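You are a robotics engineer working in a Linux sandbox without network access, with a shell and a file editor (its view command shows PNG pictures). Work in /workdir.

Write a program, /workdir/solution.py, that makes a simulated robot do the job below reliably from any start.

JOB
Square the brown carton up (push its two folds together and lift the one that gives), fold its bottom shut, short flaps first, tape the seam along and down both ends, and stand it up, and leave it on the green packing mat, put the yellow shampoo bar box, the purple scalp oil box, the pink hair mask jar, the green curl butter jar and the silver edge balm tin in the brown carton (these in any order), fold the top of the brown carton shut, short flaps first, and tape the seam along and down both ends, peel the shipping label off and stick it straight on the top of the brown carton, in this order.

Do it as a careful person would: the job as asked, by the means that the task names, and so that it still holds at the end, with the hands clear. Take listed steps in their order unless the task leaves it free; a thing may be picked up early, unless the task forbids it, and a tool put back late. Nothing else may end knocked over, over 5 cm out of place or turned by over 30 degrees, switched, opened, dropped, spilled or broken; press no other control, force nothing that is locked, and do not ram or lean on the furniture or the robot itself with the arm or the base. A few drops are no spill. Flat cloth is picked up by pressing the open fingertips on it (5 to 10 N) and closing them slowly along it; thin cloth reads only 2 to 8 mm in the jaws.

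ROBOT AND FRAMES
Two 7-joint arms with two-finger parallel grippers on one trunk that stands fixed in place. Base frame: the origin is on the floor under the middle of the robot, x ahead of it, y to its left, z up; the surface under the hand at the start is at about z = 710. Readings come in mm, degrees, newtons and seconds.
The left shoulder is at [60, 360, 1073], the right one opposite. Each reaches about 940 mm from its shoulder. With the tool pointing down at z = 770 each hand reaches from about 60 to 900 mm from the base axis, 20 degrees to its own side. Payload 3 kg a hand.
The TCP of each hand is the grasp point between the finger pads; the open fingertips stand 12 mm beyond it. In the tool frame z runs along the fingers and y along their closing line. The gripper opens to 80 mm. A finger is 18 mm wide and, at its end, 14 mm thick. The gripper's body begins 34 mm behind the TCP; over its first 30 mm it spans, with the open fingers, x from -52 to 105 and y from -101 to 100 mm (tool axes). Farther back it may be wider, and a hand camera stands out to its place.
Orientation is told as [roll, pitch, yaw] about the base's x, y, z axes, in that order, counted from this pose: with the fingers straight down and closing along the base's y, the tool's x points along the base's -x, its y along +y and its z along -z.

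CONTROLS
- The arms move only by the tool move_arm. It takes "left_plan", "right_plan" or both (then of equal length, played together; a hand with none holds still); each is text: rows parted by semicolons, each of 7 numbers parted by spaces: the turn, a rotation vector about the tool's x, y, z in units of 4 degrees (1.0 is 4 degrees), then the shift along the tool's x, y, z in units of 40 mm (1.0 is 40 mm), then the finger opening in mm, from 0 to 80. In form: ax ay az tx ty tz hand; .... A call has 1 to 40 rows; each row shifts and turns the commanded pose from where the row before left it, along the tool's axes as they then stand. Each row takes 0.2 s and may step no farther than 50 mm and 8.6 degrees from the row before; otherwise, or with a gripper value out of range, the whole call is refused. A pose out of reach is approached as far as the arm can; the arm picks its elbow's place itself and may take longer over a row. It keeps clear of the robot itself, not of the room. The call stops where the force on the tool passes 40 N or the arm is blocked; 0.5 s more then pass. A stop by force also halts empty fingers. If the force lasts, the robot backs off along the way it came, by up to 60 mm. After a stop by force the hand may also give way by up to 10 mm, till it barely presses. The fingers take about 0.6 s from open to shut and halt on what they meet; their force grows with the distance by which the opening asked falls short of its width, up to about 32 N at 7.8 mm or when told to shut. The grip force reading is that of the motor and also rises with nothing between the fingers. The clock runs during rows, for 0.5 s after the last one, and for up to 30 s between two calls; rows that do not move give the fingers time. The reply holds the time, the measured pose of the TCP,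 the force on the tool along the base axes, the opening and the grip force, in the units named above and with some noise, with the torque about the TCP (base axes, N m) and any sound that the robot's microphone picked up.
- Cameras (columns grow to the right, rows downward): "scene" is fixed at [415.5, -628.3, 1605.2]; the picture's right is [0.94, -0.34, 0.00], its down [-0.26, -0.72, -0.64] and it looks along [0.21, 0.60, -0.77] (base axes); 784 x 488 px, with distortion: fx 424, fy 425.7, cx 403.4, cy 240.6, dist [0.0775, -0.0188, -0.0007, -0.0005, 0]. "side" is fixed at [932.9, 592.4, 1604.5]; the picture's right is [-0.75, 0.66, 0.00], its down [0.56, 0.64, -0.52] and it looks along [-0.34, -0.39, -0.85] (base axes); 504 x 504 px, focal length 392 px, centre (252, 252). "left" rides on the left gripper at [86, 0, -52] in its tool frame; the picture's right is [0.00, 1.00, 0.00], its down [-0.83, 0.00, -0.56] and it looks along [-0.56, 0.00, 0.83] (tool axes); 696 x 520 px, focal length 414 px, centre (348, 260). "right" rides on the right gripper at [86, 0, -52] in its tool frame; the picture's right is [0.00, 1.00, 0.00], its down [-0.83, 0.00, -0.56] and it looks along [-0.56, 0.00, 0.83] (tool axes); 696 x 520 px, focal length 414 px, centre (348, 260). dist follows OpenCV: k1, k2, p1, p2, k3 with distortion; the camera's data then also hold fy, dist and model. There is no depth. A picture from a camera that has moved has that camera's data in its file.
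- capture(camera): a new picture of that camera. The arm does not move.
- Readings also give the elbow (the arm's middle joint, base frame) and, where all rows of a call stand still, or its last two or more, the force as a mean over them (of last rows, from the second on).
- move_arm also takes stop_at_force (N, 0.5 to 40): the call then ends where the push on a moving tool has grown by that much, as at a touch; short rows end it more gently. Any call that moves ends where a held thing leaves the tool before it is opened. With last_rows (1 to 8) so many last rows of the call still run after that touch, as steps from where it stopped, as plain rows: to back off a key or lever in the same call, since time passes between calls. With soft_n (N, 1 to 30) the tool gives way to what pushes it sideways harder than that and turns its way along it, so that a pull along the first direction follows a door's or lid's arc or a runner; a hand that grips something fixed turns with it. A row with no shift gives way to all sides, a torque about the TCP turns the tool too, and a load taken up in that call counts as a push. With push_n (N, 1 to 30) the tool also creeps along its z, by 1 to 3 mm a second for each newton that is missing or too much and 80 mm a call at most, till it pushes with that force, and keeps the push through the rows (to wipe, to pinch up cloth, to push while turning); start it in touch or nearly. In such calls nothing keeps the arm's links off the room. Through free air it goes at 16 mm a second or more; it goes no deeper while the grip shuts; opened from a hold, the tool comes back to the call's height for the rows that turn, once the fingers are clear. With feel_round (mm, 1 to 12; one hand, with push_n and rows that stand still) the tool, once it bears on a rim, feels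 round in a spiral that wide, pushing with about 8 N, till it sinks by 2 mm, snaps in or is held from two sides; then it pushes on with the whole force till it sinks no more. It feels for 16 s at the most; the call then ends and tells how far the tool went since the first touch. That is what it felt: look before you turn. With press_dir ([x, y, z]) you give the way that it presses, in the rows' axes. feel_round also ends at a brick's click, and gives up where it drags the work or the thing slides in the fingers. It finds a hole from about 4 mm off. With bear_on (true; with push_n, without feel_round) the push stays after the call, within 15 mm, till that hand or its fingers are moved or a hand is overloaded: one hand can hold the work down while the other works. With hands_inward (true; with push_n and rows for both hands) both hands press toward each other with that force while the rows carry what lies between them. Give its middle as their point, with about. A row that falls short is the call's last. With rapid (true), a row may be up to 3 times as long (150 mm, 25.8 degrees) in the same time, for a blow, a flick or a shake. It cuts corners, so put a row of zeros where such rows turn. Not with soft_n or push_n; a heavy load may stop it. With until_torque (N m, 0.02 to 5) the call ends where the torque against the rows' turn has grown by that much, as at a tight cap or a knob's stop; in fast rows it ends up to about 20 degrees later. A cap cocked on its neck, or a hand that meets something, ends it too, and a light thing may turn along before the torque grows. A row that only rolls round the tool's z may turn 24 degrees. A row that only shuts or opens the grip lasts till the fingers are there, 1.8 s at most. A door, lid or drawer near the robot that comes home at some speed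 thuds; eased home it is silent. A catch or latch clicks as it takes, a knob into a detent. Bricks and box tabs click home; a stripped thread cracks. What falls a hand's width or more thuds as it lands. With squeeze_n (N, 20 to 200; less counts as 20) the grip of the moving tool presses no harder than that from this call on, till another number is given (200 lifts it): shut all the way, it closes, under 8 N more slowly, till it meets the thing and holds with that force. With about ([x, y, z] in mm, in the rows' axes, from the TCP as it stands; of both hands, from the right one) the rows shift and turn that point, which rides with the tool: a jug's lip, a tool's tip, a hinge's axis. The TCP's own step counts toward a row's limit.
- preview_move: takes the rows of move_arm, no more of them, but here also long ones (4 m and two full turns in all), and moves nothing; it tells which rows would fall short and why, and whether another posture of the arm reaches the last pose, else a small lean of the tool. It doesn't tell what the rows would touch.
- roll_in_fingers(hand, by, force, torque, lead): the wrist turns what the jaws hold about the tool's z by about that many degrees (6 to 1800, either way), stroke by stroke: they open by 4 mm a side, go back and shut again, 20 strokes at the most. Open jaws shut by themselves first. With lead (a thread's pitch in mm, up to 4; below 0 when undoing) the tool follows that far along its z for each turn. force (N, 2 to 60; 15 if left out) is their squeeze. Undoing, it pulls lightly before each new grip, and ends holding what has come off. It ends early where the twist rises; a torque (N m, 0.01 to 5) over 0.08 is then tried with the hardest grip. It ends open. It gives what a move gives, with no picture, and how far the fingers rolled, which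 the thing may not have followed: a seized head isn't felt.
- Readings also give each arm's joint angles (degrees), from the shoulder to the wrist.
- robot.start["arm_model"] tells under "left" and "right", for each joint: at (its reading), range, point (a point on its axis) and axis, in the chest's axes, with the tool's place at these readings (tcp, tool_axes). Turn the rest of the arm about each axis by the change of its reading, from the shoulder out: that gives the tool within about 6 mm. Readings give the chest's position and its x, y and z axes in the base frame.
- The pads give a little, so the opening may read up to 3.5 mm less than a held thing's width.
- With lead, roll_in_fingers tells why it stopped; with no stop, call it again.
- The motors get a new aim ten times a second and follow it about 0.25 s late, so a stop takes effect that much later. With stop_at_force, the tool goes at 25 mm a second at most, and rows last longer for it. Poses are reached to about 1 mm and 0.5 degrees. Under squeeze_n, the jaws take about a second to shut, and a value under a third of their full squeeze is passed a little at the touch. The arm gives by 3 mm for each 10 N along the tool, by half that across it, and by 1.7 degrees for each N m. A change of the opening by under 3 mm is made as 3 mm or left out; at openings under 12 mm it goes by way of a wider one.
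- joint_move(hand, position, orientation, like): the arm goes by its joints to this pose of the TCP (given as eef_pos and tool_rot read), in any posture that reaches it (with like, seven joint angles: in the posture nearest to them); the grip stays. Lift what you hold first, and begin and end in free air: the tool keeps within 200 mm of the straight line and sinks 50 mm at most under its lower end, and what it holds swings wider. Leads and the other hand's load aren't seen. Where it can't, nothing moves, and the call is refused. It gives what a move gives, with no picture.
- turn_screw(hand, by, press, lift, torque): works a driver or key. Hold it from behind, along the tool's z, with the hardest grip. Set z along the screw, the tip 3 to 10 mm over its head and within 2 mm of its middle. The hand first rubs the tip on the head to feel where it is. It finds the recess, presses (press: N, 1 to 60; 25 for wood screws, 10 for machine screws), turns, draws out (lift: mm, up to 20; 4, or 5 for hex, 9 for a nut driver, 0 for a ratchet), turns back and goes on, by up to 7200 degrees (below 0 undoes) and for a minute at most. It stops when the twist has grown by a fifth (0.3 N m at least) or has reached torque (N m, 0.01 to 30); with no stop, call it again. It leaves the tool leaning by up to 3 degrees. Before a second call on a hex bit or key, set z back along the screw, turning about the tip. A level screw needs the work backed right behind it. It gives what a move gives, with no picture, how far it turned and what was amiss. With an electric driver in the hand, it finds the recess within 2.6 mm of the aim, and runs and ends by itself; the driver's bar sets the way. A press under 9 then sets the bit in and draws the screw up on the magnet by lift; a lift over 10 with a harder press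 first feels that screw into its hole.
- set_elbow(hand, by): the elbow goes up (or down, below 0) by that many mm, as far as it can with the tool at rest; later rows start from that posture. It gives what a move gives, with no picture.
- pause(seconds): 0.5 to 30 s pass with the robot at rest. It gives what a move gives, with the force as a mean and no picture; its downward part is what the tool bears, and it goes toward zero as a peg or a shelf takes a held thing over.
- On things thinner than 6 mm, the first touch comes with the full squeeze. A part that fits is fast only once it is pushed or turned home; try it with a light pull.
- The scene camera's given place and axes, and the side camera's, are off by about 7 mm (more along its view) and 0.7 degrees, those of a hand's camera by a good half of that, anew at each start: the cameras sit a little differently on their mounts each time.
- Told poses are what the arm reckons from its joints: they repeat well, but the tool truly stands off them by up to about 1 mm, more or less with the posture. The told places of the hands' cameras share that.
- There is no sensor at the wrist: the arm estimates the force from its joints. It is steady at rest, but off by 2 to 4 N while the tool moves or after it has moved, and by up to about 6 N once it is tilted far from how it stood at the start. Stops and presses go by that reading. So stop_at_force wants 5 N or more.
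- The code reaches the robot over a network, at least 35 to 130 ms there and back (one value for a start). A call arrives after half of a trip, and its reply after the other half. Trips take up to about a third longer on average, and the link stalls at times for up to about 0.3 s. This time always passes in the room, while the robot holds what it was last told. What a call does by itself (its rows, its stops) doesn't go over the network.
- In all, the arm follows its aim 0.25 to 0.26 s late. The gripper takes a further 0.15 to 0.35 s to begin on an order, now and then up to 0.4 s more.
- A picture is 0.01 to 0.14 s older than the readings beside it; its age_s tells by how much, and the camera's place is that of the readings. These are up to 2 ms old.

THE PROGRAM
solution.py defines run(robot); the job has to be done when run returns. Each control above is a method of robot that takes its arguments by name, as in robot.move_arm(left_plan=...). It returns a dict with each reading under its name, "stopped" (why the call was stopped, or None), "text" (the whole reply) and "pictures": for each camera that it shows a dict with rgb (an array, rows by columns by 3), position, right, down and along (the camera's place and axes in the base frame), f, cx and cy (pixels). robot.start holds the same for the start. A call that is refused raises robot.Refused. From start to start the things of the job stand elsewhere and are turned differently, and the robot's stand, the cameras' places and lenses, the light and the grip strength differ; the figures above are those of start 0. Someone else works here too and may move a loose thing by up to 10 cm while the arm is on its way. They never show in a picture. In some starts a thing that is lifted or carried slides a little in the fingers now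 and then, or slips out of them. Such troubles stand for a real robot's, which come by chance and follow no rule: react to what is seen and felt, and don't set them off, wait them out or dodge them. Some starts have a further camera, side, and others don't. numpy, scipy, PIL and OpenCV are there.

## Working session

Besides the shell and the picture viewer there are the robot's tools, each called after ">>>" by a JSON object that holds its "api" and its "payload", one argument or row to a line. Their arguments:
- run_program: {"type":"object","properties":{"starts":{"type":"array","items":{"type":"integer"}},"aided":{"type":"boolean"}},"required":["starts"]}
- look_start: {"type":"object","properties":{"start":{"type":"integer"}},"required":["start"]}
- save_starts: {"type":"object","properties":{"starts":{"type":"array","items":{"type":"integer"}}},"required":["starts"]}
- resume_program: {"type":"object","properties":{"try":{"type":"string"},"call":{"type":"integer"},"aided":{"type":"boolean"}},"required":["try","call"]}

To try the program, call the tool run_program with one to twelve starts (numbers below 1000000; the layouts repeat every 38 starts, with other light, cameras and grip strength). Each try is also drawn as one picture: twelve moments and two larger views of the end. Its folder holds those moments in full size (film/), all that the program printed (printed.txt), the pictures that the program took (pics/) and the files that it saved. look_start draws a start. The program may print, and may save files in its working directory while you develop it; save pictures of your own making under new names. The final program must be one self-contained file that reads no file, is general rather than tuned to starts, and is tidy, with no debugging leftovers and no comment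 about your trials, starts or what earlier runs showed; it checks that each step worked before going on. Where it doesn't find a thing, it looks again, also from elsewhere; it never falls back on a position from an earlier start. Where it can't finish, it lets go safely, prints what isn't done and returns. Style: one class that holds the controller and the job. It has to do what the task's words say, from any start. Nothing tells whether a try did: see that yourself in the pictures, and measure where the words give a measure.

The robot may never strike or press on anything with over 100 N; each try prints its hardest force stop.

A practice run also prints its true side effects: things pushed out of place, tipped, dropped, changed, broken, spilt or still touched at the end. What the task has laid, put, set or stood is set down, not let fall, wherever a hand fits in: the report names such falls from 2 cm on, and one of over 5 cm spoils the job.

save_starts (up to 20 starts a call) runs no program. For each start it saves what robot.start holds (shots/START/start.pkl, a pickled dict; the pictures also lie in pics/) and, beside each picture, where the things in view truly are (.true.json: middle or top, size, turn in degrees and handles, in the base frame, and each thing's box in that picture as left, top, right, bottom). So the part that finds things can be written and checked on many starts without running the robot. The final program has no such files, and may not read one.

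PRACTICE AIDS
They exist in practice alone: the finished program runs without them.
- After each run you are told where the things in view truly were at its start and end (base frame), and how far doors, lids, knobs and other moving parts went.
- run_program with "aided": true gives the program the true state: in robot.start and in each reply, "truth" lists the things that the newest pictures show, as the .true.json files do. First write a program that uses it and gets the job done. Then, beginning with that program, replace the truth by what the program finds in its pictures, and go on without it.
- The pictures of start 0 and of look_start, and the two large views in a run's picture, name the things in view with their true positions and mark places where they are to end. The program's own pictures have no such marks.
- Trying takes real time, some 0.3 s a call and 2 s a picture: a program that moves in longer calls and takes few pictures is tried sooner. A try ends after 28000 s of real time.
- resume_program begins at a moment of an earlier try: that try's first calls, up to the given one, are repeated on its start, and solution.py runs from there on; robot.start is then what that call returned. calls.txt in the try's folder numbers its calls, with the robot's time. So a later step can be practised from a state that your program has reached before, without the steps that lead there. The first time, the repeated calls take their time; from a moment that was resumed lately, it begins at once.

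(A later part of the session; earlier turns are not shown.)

```bash
cd /workdir; python3 -c "
import json,glob
for s in range(38):
    t=json.load(open(f'shots/{s}/pics/000_scene.true.json'))['things']
    d={x['name']:x for x in t}
    def f(n,k='centre'):
        x=d.get(n)
        if not x: return n+':-'
        return f\"{x.get('centre',x.get('top'))} y{x.get('yaw')} {x['size']}\"
    print(s,'cart',f('brown carton'),'mat',f('green packing mat'),'gun',f('red tape gun'),d.get('red tape gun',{}).get('handles'),'lab',f('shipping label'))
"
python3 -c "
import json,glob
for s in range(38):
    t=json.load(open(f'/workdir/shots/{s}/pics/000_scene.true.json'))['things']
    print(s,[(x['name'].split()[0],x['centre'][:2],x['yaw'],x['size']) for x in t if x['name'].split()[-1] in ('box','jar','tin')], [x['name'] for x in t if not x['name'].startswith('brown') and x['name'].split()[-1] not in ('box','jar','tin','mat','gun','label')])
"
```

```text
0 cart [675.0, 123.0, 714.0] y-85.0 [210.0, 101.0, 4.0] mat [660.0, 55.0, 712.0] y-90.0 [400.0, 290.0] gun [620.0, -250.0, 739.0] y0.0 [307.0, 125.0, 58.0] [[526.0, -267.0, 739.0]] lab [706.0, -417.0, 785.0] y-95.0 [76.0, 114.0, 0.0]
1 cart [697.0, 243.0, 714.0] y-147.0 [210.0, 101.0, 4.0] mat [760.0, 155.0, 712.0] y-90.0 [400.0, 290.0] gun red tape gun:- None lab [651.0, -298.0, 785.0] y-99.0 [76.0, 114.0, 0.0]
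2 cart [637.0, 166.0, 714.0] y-97.0 [210.0, 101.0, 4.0] mat [610.0, 105.0, 712.0] y-90.0 [400.0, 290.0] gun [555.0, -192.0, 739.0] y-3.0 [307.0, 125.0, 58.0] [[461.0, -204.0, 739.0]] lab [611.0, -358.0, 785.0] y-96.0 [76.0, 114.0, 0.0]
3 cart [625.0, 136.0, 714.0] y-84.0 [210.0, 101.0, 4.0] mat [610.0, 105.0, 712.0] y-90.0 [400.0, 290.0] gun [615.0, -194.0, 739.0] y-8.0 [307.0, 125.0, 58.0] [[520.0, -199.0, 739.0]] lab [552.0, -367.0, 785.0] y-92.0 [76.0, 114.0, 0.0]
4 cart [503.0, -34.0, 715.0] y-174.0 [210.0, 101.0, 4.0] mat [610.0, -45.0, 712.0] y-90.0 [400.0, 290.0] gun [598.0, -348.0, 739.0] y1.0 [307.0, 125.0, 58.0] [[505.0, -367.0, 739.0]] lab [511.0, -519.0, 785.0] y-91.0 [76.0, 114.0, 0.0]
5 cart brown carton:- mat [660.0, 55.0, 712.0] y-90.0 [400.0, 290.0] gun red tape gun:- None lab [718.0, -403.0, 785.0] y-78.0 [76.0, 114.0, 0.0]
6 cart [487.0, -74.0, 714.0] y135.0 [210.0, 101.0, 4.0] mat [610.0, 5.0, 712.0] y-90.0 [400.0, 290.0] gun [566.0, -275.0, 739.0] y-1.0 [307.0, 125.0, 58.0] [[472.0, -291.0, 739.0]] lab [503.0, -446.0, 785.0] y-79.0 [76.0, 114.0, 0.0]
7 cart brown carton:- mat [710.0, 105.0, 712.0] y-90.0 [400.0, 290.0] gun red tape gun:- None lab [662.0, -341.0, 785.0] y-97.0 [76.0, 114.0, 0.0]
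8 cart [483.0, 209.0, 714.0] y-114.0 [210.0, 101.0, 4.0] mat [610.0, 155.0, 712.0] y-90.0 [400.0, 290.0] gun [631.0, -138.0, 739.0] y2.0 [307.0, 125.0, 58.0] [[538.0, -158.0, 739.0]] lab [507.0, -291.0, 785.0] y-91.0 [76.0, 114.0, 0.0]
9 cart [685.0, 154.0, 714.0] y-89.0 [210.0, 101.0, 4.0] mat [660.0, 105.0, 712.0] y-90.0 [400.0, 290.0] gun [777.0, -197.0, 739.0] y-3.0 [307.0, 125.0, 58.0] [[683.0, -209.0, 739.0]] lab [618.0, -364.0, 785.0] y-90.0 [76.0, 114.0, 0.0]
10 cart [598.0, 20.0, 714.0] y-108.0 [210.0, 101.0, 4.0] mat [610.0, 5.0, 712.0] y-90.0 [400.0, 290.0] gun red tape gun:- None lab [662.0, -464.0, 785.0] y-92.0 [76.0, 114.0, 0.0]
11 cart [722.0, 176.0, 714.0] y-116.0 [210.0, 101.0, 4.0] mat [710.0, 155.0, 712.0] y-90.0 [400.0, 290.0] gun red tape gun:- None lab [641.0, -317.0, 785.0] y-88.0 [76.0, 114.0, 0.0]
12 cart brown carton:- mat [610.0, 5.0, 712.0] y-90.0 [400.0, 290.0] gun red tape gun:- None lab [594.0, -446.0, 785.0] y-98.0 [76.0, 114.0, 0.0]
13 cart [595.0, 131.0, 714.0] y-77.0 [210.0, 101.0, 4.0] mat [610.0, 105.0, 712.0] y-90.0 [400.0, 290.0] gun [629.0, -190.0, 739.0] y0.0 [307.0, 125.0, 58.0] [[535.0, -207.0, 739.0]] lab [590.0, -347.0, 785.0] y-78.0 [76.0, 114.0, 0.0]
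14 cart [653.0, 0.0, 714.0] y162.0 [210.0, 101.0, 4.0] mat [660.0, 55.0, 712.0] y-90.0 [400.0, 290.0] gun [679.0, -240.0, 739.0] y0.0 [307.0, 125.0, 58.0] [[585.0, -257.0, 739.0]] lab [658.0, -404.0, 785.0] y-74.0 [76.0, 114.0, 0.0]
15 cart [613.0, 102.0, 714.0] y-161.0 [210.0, 101.0, 4.0] mat [610.0, 55.0, 712.0] y-90.0 [400.0, 290.0] gun red tape gun:- None lab [634.0, -396.0, 785.0] y-90.0 [76.0, 114.0, 0.0]
16 cart [637.0, 128.0, 714.0] y-90.0 [210.0, 101.0, 4.0] mat [660.0, 55.0, 712.0] y-90.0 [400.0, 290.0] gun [679.0, -240.0, 739.0] y0.0 [307.0, 125.0, 58.0] [[585.0, -257.0, 739.0]] lab [526.0, -409.0, 785.0] y-63.0 [76.0, 114.0, 0.0]
17 cart [602.0, -33.0, 714.0] y-149.0 [210.0, 101.0, 4.0] mat [610.0, 5.0, 712.0] y-90.0 [400.0, 290.0] gun [586.0, -288.0, 739.0] y1.0 [307.0, 125.0, 58.0] [[492.0, -307.0, 739.0]] lab [501.0, -436.0, 785.0] y-104.0 [76.0, 114.0, 0.0]
18 cart [674.0, 55.0, 714.0] y152.0 [210.0, 101.0, 4.0] mat [660.0, 55.0, 712.0] y-90.0 [400.0, 290.0] gun [683.0, -226.0, 739.0] y1.0 [307.0, 125.0, 58.0] [[589.0, -244.0, 739.0]] lab [735.0, -401.0, 785.0] y-105.0 [76.0, 114.0, 0.0]
19 cart [507.0, -6.0, 715.0] y167.0 [210.0, 101.0, 4.0] mat [610.0, 5.0, 712.0] y-90.0 [400.0, 290.0] gun [628.0, -290.0, 739.0] y0.0 [307.0, 125.0, 58.0] [[535.0, -307.0, 739.0]] lab [624.0, -432.0, 785.0] y-89.0 [76.0, 114.0, 0.0]
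20 cart brown carton:- mat [710.0, 105.0, 712.0] y-90.0 [400.0, 290.0] gun [743.0, -204.0, 739.0] y5.0 [307.0, 125.0, 58.0] [[652.0, -229.0, 739.0]] lab [561.0, -364.0, 785.0] y-90.0 [76.0, 114.0, 0.0]
21 cart brown carton:- mat [610.0, -45.0, 712.0] y-90.0 [400.0, 290.0] gun [668.0, -351.0, 739.0] y0.0 [307.0, 125.0, 58.0] [[575.0, -369.0, 739.0]] lab [622.0, -507.0, 785.0] y-92.0 [76.0, 114.0, 0.0]
22 cart [641.0, 58.0, 714.0] y-90.0 [210.0, 101.0, 4.0] mat [610.0, 5.0, 712.0] y-90.0 [400.0, 290.0] gun red tape gun:- None lab [545.0, -449.0, 785.0] y-74.0 [76.0, 114.0, 0.0]
23 cart [672.0, 181.0, 714.0] y-110.0 [210.0, 101.0, 4.0] mat [660.0, 155.0, 712.0] y-90.0 [400.0, 290.0] gun [746.0, -137.0, 739.0] y-1.0 [307.0, 125.0, 58.0] [[652.0, -152.0, 739.0]] lab [574.0, -307.0, 785.0] y-99.0 [76.0, 114.0, 0.0]
24 cart [646.0, 50.0, 714.0] y-93.0 [210.0, 101.0, 4.0] mat [610.0, 5.0, 712.0] y-90.0 [400.0, 290.0] gun red tape gun:- None lab [565.0, -456.0, 785.0] y-78.0 [76.0, 114.0, 0.0]
25 cart [577.0, 69.0, 714.0] y-94.0 [210.0, 101.0, 4.0] mat [610.0, 5.0, 712.0] y-90.0 [400.0, 290.0] gun [593.0, -283.0, 739.0] y3.0 [307.0, 125.0, 58.0] [[501.0, -305.0, 739.0]] lab [607.0, -440.0, 785.0] y-94.0 [76.0, 114.0, 0.0]
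26 cart [633.0, 120.0, 714.0] y-78.0 [210.0, 101.0, 4.0] mat [660.0, 105.0, 712.0] y-90.0 [400.0, 290.0] gun [660.0, -200.0, 739.0] y0.0 [307.0, 125.0, 58.0] [[566.0, -217.0, 739.0]] lab [575.0, -348.0, 785.0] y-87.0 [76.0, 114.0, 0.0]
27 cart [644.0, 168.0, 714.0] y-92.0 [210.0, 101.0, 4.0] mat [660.0, 155.0, 712.0] y-90.0 [400.0, 290.0] gun red tape gun:- None lab [592.0, -295.0, 785.0] y-95.0 [76.0, 114.0, 0.0]
28 cart [624.0, 121.0, 714.0] y-99.0 [210.0, 101.0, 4.0] mat [660.0, 55.0, 712.0] y-90.0 [400.0, 290.0] gun [669.0, -239.0, 739.0] y0.0 [307.0, 125.0, 58.0] [[576.0, -256.0, 739.0]] lab [479.0, -404.0, 785.0] y-94.0 [76.0, 114.0, 0.0]
29 cart [641.0, 48.0, 714.0] y-82.0 [210.0, 101.0, 4.0] mat [660.0, 5.0, 712.0] y-90.0 [400.0, 290.0] gun [693.0, -294.0, 739.0] y3.0 [307.0, 125.0, 58.0] [[601.0, -315.0, 739.0]] lab [612.0, -440.0, 785.0] y-91.0 [76.0, 114.0, 0.0]
30 cart brown carton:- mat [610.0, -45.0, 712.0] y-90.0 [400.0, 290.0] gun [569.0, -335.0, 739.0] y-1.0 [307.0, 125.0, 58.0] [[475.0, -350.0, 739.0]] lab [465.0, -497.0, 785.0] y-76.0 [76.0, 114.0, 0.0]
31 cart [652.0, 71.0, 714.0] y-171.0 [210.0, 101.0, 4.0] mat [660.0, 55.0, 712.0] y-90.0 [400.0, 290.0] gun red tape gun:- None lab [692.0, -395.0, 785.0] y-106.0 [76.0, 114.0, 0.0]
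32 cart [606.0, 19.0, 714.0] y-91.0 [210.0, 101.0, 4.0] mat [610.0, 5.0, 712.0] y-90.0 [400.0, 290.0] gun [568.0, -317.0, 739.0] y1.0 [307.0, 125.0, 58.0] [[475.0, -335.0, 739.0]] lab [669.0, -474.0, 785.0] y-89.0 [76.0, 114.0, 0.0]
33 cart [477.0, 107.0, 714.0] y-6.0 [210.0, 101.0, 4.0] mat [610.0, 55.0, 712.0] y-90.0 [400.0, 290.0] gun red tape gun:- None lab [491.0, -393.0, 785.0] y-111.0 [76.0, 114.0, 0.0]
34 cart [643.0, 117.0, 714.0] y-89.0 [210.0, 101.0, 4.0] mat [610.0, 55.0, 712.0] y-90.0 [400.0, 290.0] gun [582.0, -247.0, 739.0] y-1.0 [307.0, 125.0, 58.0] [[489.0, -263.0, 739.0]] lab [476.0, -404.0, 785.0] y-78.0 [76.0, 114.0, 0.0]
35 cart [482.0, -65.0, 714.0] y170.0 [210.0, 101.0, 4.0] mat [610.0, 5.0, 712.0] y-90.0 [400.0, 290.0] gun [634.0, -293.0, 739.0] y2.0 [307.0, 125.0, 58.0] [[541.0, -314.0, 739.0]] lab [693.0, -454.0, 785.0] y-85.0 [76.0, 114.0, 0.0]
36 cart [546.0, 133.0, 714.0] y-87.0 [210.0, 101.0, 4.0] mat [610.0, 105.0, 712.0] y-90.0 [400.0, 290.0] gun [535.0, -186.0, 739.0] y-5.0 [307.0, 125.0, 58.0] [[440.0, -195.0, 739.0]] lab [635.0, -351.0, 785.0] y-81.0 [76.0, 114.0, 0.0]
37 cart [584.0, -130.0, 716.0] y-162.0 [210.0, 101.0, 4.0] mat [660.0, 5.0, 712.0] y-90.0 [400.0, 290.0] gun [683.0, -294.0, 739.0] y-1.0 [307.0, 125.0, 58.0] [[589.0, -310.0, 739.0]] lab [671.0, -444.0, 785.0] y-93.0 [76.0, 114.0, 0.0]
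0 [('yellow', [687.0, 489.0], -23.0, [68.0, 50.0, 30.0]), ('purple', [729.0, 384.0], -65.0, [90.0, 34.0, 34.0]), ('pink', [592.0, 341.0], 34.0, [52.0, 52.0, 42.0]), ('green', [403.0, 332.0], 111.0, [52.0, 52.0, 42.0]), ('silver', [920.0, 211.0], 70.0, [50.0, 50.0, 28.0])] []
1 [('yellow', [585.0, 519.0], 135.0, [68.0, 50.0, 30.0]), ('purple', [792.0, 544.0], -161.0, [90.0, 34.0, 34.0]), ('pink', [881.0, 450.0], 81.0, [52.0, 52.0, 42.0]), ('green', [654.0, 613.0], 45.0, [52.0, 52.0, 42.0]), ('silver', [782.0, 408.0], 80.0, [50.0, 50.0, 28.0])] []
2 [('yellow', [767.0, 472.0], 104.0, [68.0, 50.0, 30.0]), ('purple', [629.0, 429.0], -55.0, [90.0, 34.0, 34.0]), ('pink', [377.0, 135.0], -26.0, [52.0, 52.0, 42.0]), ('green', [537.0, 554.0], 9.0, [52.0, 52.0, 42.0]), ('silver', [344.0, 316.0], -122.0, [50.0, 50.0, 28.0])] []
3 [('yellow', [650.0, 475.0], 120.0, [68.0, 50.0, 30.0]), ('purple', [739.0, 345.0], 96.0, [90.0, 34.0, 34.0]), ('pink', [489.0, 379.0], -72.0, [52.0, 52.0, 42.0]), ('green', [755.0, 495.0], -111.0, [52.0, 52.0, 42.0]), ('silver', [624.0, 353.0], -87.0, [50.0, 50.0, 28.0])] []
4 [('yellow', [499.0, 333.0], -167.0, [68.0, 50.0, 30.0]), ('purple', [753.0, 284.0], 96.0, [90.0, 34.0, 34.0]), ('pink', [686.0, 390.0], -170.0, [52.0, 52.0, 42.0]), ('green', [460.0, 235.0], -87.0, [52.0, 52.0, 42.0]), ('silver', [615.0, 210.0], -23.0, [50.0, 50.0, 28.0])] ['carton leaflet']
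5 [('yellow', [673.0, 339.0], 61.0, [68.0, 50.0, 30.0]), ('purple', [375.0, 311.0], -103.0, [90.0, 34.0, 34.0]), ('pink', [554.0, 406.0], -117.0, [52.0, 52.0, 42.0]), ('green', [680.0, 501.0], 107.0, [52.0, 52.0, 42.0]), ('silver', [779.0, 321.0], 168.0, [50.0, 50.0, 28.0])] []
6 [('yellow', [410.0, 311.0], -150.0, [68.0, 50.0, 30.0]), ('purple', [760.0, 350.0], -71.0, [90.0, 34.0, 34.0]), ('pink', [713.0, 249.0], -4.0, [52.0, 52.0, 42.0]), ('green', [621.0, 450.0], -30.0, [52.0, 52.0, 42.0]), ('silver', [534.0, 427.0], -2.0, [50.0, 50.0, 28.0])] ['carton leaflet']
7 [('yellow', [610.0, 415.0], 122.0, [68.0, 50.0, 30.0]), ('purple', [736.0, 415.0], -127.0, [90.0, 34.0, 34.0]), ('pink', [468.0, 290.0], -50.0, [52.0, 52.0, 42.0]), ('green', [587.0, 560.0], -163.0, [52.0, 52.0, 42.0]), ('silver', [893.0, 416.0], 170.0, [50.0, 50.0, 28.0])] []
8 [('yellow', [403.0, 434.0], 169.0, [68.0, 50.0, 30.0]), ('purple', [720.0, 446.0], 123.0, [90.0, 34.0, 34.0]), ('pink', [584.0, 609.0], 128.0, [52.0, 52.0, 42.0]), ('green', [457.0, 580.0], 13.0, [52.0, 52.0, 42.0]), ('silver', [773.0, 224.0], -97.0, [50.0, 50.0, 28.0])] []
9 [('yellow', [664.0, 420.0], 1.0, [68.0, 50.0, 30.0]), ('purple', [673.0, 570.0], -162.0, [90.0, 34.0, 34.0]), ('pink', [572.0, 389.0], -102.0, [52.0, 52.0, 42.0]), ('green', [380.0, 273.0], 79.0, [52.0, 52.0, 42.0]), ('silver', [894.0, 503.0], 83.0, [50.0, 50.0, 28.0])] []
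10 [('yellow', [642.0, 393.0], 82.0, [68.0, 50.0, 30.0]), ('purple', [686.0, 288.0], -22.0, [90.0, 34.0, 34.0]), ('pink', [575.0, 299.0], 145.0, [52.0, 52.0, 42.0]), ('green', [411.0, 170.0], 136.0, [52.0, 52.0, 42.0]), ('silver', [395.0, 77.0], 117.0, [50.0, 50.0, 28.0])] []
11 [('yellow', [657.0, 536.0], 37.0, [68.0, 50.0, 30.0]), ('purple', [824.0, 467.0], -113.0, [90.0, 34.0, 34.0]), ('pink', [517.0, 131.0], -83.0, [52.0, 52.0, 42.0]), ('green', [460.0, 267.0], -23.0, [52.0, 52.0, 42.0]), ('silver', [713.0, 447.0], 171.0, [50.0, 50.0, 28.0])] ['label feeder']
12 [('yellow', [598.0, 275.0], 0.0, [68.0, 50.0, 30.0]), ('purple', [824.0, 301.0], -111.0, [90.0, 34.0, 34.0]), ('pink', [724.0, 407.0], 0.0, [52.0, 52.0, 42.0]), ('green', [489.0, 456.0], 120.0, [52.0, 52.0, 42.0]), ('silver', [341.0, 174.0], -152.0, [50.0, 50.0, 28.0])] []
13 [('yellow', [468.0, 506.0], 125.0, [68.0, 50.0, 30.0]), ('purple', [585.0, 529.0], 18.0, [90.0, 34.0, 34.0]), ('pink', [539.0, 407.0], -39.0, [52.0, 52.0, 42.0]), ('green', [417.0, 211.0], -25.0, [52.0, 52.0, 42.0]), ('silver', [713.0, 361.0], 4.0, [50.0, 50.0, 28.0])] []
14 [('yellow', [514.0, 292.0], 10.0, [68.0, 50.0, 30.0]), ('purple', [393.0, 355.0], -26.0, [90.0, 34.0, 34.0]), ('pink', [495.0, 472.0], 7.0, [52.0, 52.0, 42.0]), ('green', [900.0, 438.0], -107.0, [52.0, 52.0, 42.0]), ('silver', [877.0, 230.0], -105.0, [50.0, 50.0, 28.0])] []
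15 [('yellow', [435.0, 295.0], -24.0, [68.0, 50.0, 30.0]), ('purple', [713.0, 411.0], -118.0, [90.0, 34.0, 34.0]), ('pink', [391.0, 390.0], -35.0, [52.0, 52.0, 42.0]), ('green', [439.0, 506.0], -8.0, [52.0, 52.0, 42.0]), ('silver', [593.0, 364.0], 92.0, [50.0, 50.0, 28.0])] ['carton leaflet']
16 [('yellow', [705.0, 293.0], 107.0, [68.0, 50.0, 30.0]), ('purple', [861.0, 334.0], 157.0, [90.0, 34.0, 34.0]), ('pink', [435.0, 63.0], -147.0, [52.0, 52.0, 42.0]), ('green', [612.0, 356.0], -120.0, [52.0, 52.0, 42.0]), ('silver', [424.0, 183.0], 42.0, [50.0, 50.0, 28.0])] []
17 [('yellow', [841.0, 340.0], -122.0, [68.0, 50.0, 30.0]), ('purple', [709.0, 398.0], -52.0, [90.0, 34.0, 34.0]), ('pink', [496.0, 443.0], -103.0, [52.0, 52.0, 42.0]), ('green', [463.0, 328.0], 9.0, [52.0, 52.0, 42.0]), ('silver', [609.0, 305.0], -101.0, [50.0, 50.0, 28.0])] []
18 [('yellow', [584.0, 443.0], -124.0, [68.0, 50.0, 30.0]), ('purple', [856.0, 410.0], -179.0, [90.0, 34.0, 34.0]), ('pink', [417.0, 226.0], 50.0, [52.0, 52.0, 42.0]), ('green', [657.0, 329.0], -59.0, [52.0, 52.0, 42.0]), ('silver', [750.0, 466.0], 180.0, [50.0, 50.0, 28.0])] []
19 [('yellow', [378.0, 316.0], -56.0, [68.0, 50.0, 30.0]), ('purple', [740.0, 249.0], -177.0, [90.0, 34.0, 34.0]), ('pink', [724.0, 319.0], -160.0, [52.0, 52.0, 42.0]), ('green', [542.0, 348.0], 83.0, [52.0, 52.0, 42.0]), ('silver', [830.0, 312.0], -94.0, [50.0, 50.0, 28.0])] []
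20 [('yellow', [677.0, 552.0], -147.0, [68.0, 50.0, 30.0]), ('purple', [902.0, 491.0], 148.0, [90.0, 34.0, 34.0]), ('pink', [852.0, 365.0], -124.0, [52.0, 52.0, 42.0]), ('green', [663.0, 363.0], -79.0, [52.0, 52.0, 42.0]), ('silver', [582.0, 404.0], 96.0, [50.0, 50.0, 28.0])] []
21 [('yellow', [631.0, 221.0], 26.0, [68.0, 50.0, 30.0]), ('purple', [730.0, 212.0], 70.0, [90.0, 34.0, 34.0]), ('pink', [493.0, 267.0], 27.0, [52.0, 52.0, 42.0]), ('green', [720.0, 328.0], -12.0, [52.0, 52.0, 42.0]), ('silver', [366.0, 50.0], -100.0, [50.0, 50.0, 28.0])] []
22 [('yellow', [849.0, 314.0], -22.0, [68.0, 50.0, 30.0]), ('purple', [734.0, 372.0], -137.0, [90.0, 34.0, 34.0]), ('pink', [342.0, 191.0], -144.0, [52.0, 52.0, 42.0]), ('green', [493.0, 421.0], 4.0, [52.0, 52.0, 42.0]), ('silver', [655.0, 256.0], -68.0, [50.0, 50.0, 28.0])] []
23 [('yellow', [653.0, 620.0], 160.0, [68.0, 50.0, 30.0]), ('purple', [784.0, 450.0], -1.0, [90.0, 34.0, 34.0]), ('pink', [575.0, 424.0], 15.0, [52.0, 52.0, 42.0]), ('green', [663.0, 429.0], 100.0, [52.0, 52.0, 42.0]), ('silver', [454.0, 95.0], -145.0, [50.0, 50.0, 28.0])] []
24 [('yellow', [527.0, 248.0], 109.0, [68.0, 50.0, 30.0]), ('purple', [543.0, 450.0], 14.0, [90.0, 34.0, 34.0]), ('pink', [501.0, 357.0], -110.0, [52.0, 52.0, 42.0]), ('green', [357.0, 234.0], 75.0, [52.0, 52.0, 42.0]), ('silver', [684.0, 265.0], -72.0, [50.0, 50.0, 28.0])] []
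25 [('yellow', [606.0, 290.0], -4.0, [68.0, 50.0, 30.0]), ('purple', [840.0, 321.0], -83.0, [90.0, 34.0, 34.0]), ('pink', [380.0, 71.0], 166.0, [52.0, 52.0, 42.0]), ('green', [371.0, 299.0], 134.0, [52.0, 52.0, 42.0]), ('silver', [652.0, 412.0], 139.0, [50.0, 50.0, 28.0])] []
26 [('yellow', [654.0, 545.0], -129.0, [68.0, 50.0, 30.0]), ('purple', [854.0, 391.0], 28.0, [90.0, 34.0, 34.0]), ('pink', [448.0, 248.0], -99.0, [52.0, 52.0, 42.0]), ('green', [500.0, 396.0], -81.0, [52.0, 52.0, 42.0]), ('silver', [648.0, 425.0], 121.0, [50.0, 50.0, 28.0])] ['label feeder']
27 [('yellow', [501.0, 569.0], 0.0, [68.0, 50.0, 30.0]), ('purple', [795.0, 533.0], -126.0, [90.0, 34.0, 34.0]), ('pink', [468.0, 83.0], 42.0, [52.0, 52.0, 42.0]), ('green', [440.0, 397.0], 169.0, [52.0, 52.0, 42.0]), ('silver', [681.0, 483.0], 90.0, [50.0, 50.0, 28.0])] []
28 [('yellow', [743.0, 443.0], -3.0, [68.0, 50.0, 30.0]), ('purple', [681.0, 324.0], 159.0, [90.0, 34.0, 34.0]), ('pink', [469.0, 297.0], 44.0, [52.0, 52.0, 42.0]), ('green', [538.0, 427.0], 76.0, [52.0, 52.0, 42.0]), ('silver', [459.0, 169.0], -141.0, [50.0, 50.0, 28.0])] []
29 [('yellow', [654.0, 446.0], 154.0, [68.0, 50.0, 30.0]), ('purple', [692.0, 280.0], -33.0, [90.0, 34.0, 34.0]), ('pink', [505.0, 448.0], 69.0, [52.0, 52.0, 42.0]), ('green', [445.0, 248.0], 81.0, [52.0, 52.0, 42.0]), ('silver', [368.0, 231.0], 177.0, [50.0, 50.0, 28.0])] []
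30 [('yellow', [339.0, 102.0], -129.0, [68.0, 50.0, 30.0]), ('purple', [648.0, 247.0], -178.0, [90.0, 34.0, 34.0]), ('pink', [487.0, 392.0], 58.0, [52.0, 52.0, 42.0]), ('green', [794.0, 310.0], 179.0, [52.0, 52.0, 42.0]), ('silver', [614.0, 395.0], 41.0, [50.0, 50.0, 28.0])] ['carton leaflet']
31 [('yellow', [743.0, 396.0], 171.0, [68.0, 50.0, 30.0]), ('purple', [854.0, 385.0], 149.0, [90.0, 34.0, 34.0]), ('pink', [408.0, 258.0], 75.0, [52.0, 52.0, 42.0]), ('green', [555.0, 455.0], -140.0, [52.0, 52.0, 42.0]), ('silver', [789.0, 292.0], -84.0, [50.0, 50.0, 28.0])] []
32 [('yellow', [678.0, 326.0], 122.0, [68.0, 50.0, 30.0]), ('purple', [512.0, 317.0], -24.0, [90.0, 34.0, 34.0]), ('pink', [428.0, -56.0], -27.0, [52.0, 52.0, 42.0]), ('green', [401.0, 276.0], -152.0, [52.0, 52.0, 42.0]), ('silver', [555.0, 483.0], 106.0, [50.0, 50.0, 28.0])] []
33 [('yellow', [570.0, 358.0], -139.0, [68.0, 50.0, 30.0]), ('purple', [697.0, 382.0], -116.0, [90.0, 34.0, 34.0]), ('pink', [443.0, 322.0], -14.0, [52.0, 52.0, 42.0]), ('green', [604.0, 497.0], 114.0, [52.0, 52.0, 42.0]), ('silver', [510.0, 449.0], 84.0, [50.0, 50.0, 28.0])] []
34 [('yellow', [551.0, 345.0], -137.0, [68.0, 50.0, 30.0]), ('purple', [834.0, 363.0], -17.0, [90.0, 34.0, 34.0]), ('pink', [523.0, 436.0], 158.0, [52.0, 52.0, 42.0]), ('green', [678.0, 366.0], 60.0, [52.0, 52.0, 42.0]), ('silver', [391.0, 177.0], -86.0, [50.0, 50.0, 28.0])] []
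35 [('yellow', [588.0, 469.0], -162.0, [68.0, 50.0, 30.0]), ('purple', [843.0, 379.0], 89.0, [90.0, 34.0, 34.0]), ('pink', [378.0, 193.0], -67.0, [52.0, 52.0, 42.0]), ('green', [456.0, 377.0], 131.0, [52.0, 52.0, 42.0]), ('silver', [576.0, 261.0], 46.0, [50.0, 50.0, 28.0])] []
36 [('yellow', [673.0, 441.0], 26.0, [68.0, 50.0, 30.0]), ('purple', [564.0, 428.0], -49.0, [90.0, 34.0, 34.0]), ('pink', [446.0, 371.0], 130.0, [52.0, 52.0, 42.0]), ('green', [592.0, 568.0], -180.0, [52.0, 52.0, 42.0]), ('silver', [716.0, 354.0], -6.0, [50.0, 50.0, 28.0])] []
37 [('yellow', [660.0, 373.0], 159.0, [68.0, 50.0, 30.0]), ('purple', [809.0, 385.0], 53.0, [90.0, 34.0, 34.0]), ('pink', [403.0, 196.0], 80.0, [52.0, 52.0, 42.0]), ('green', [712.0, 282.0], -123.0, [52.0, 52.0, 42.0]), ('silver', [610.0, 282.0], 76.0, [50.0, 50.0, 28.0])] ['label feeder']
```

```bash
cd /workdir; mkdir -p v; python3 -c "
from PIL import Image
import os
for name,ss in (('a',range(0,6)),('b',range(6,12))):
    W=Image.new('RGB',(784*2,488*3))
    for i,s in enumerate(ss):
        W.paste(Image.open(f'shots/{s}/pics/000_scene.png'),((i%2)*784,(i//2)*488))
    W.save(f'v/m{name}.png')
im=Image.open('shots/0/pics/000_scene.png').crop((340,100,680,450)).resize((1360,1400),Image.LANCZOS); im.save('v/z0.png')
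"
```

```text
(no output)
```

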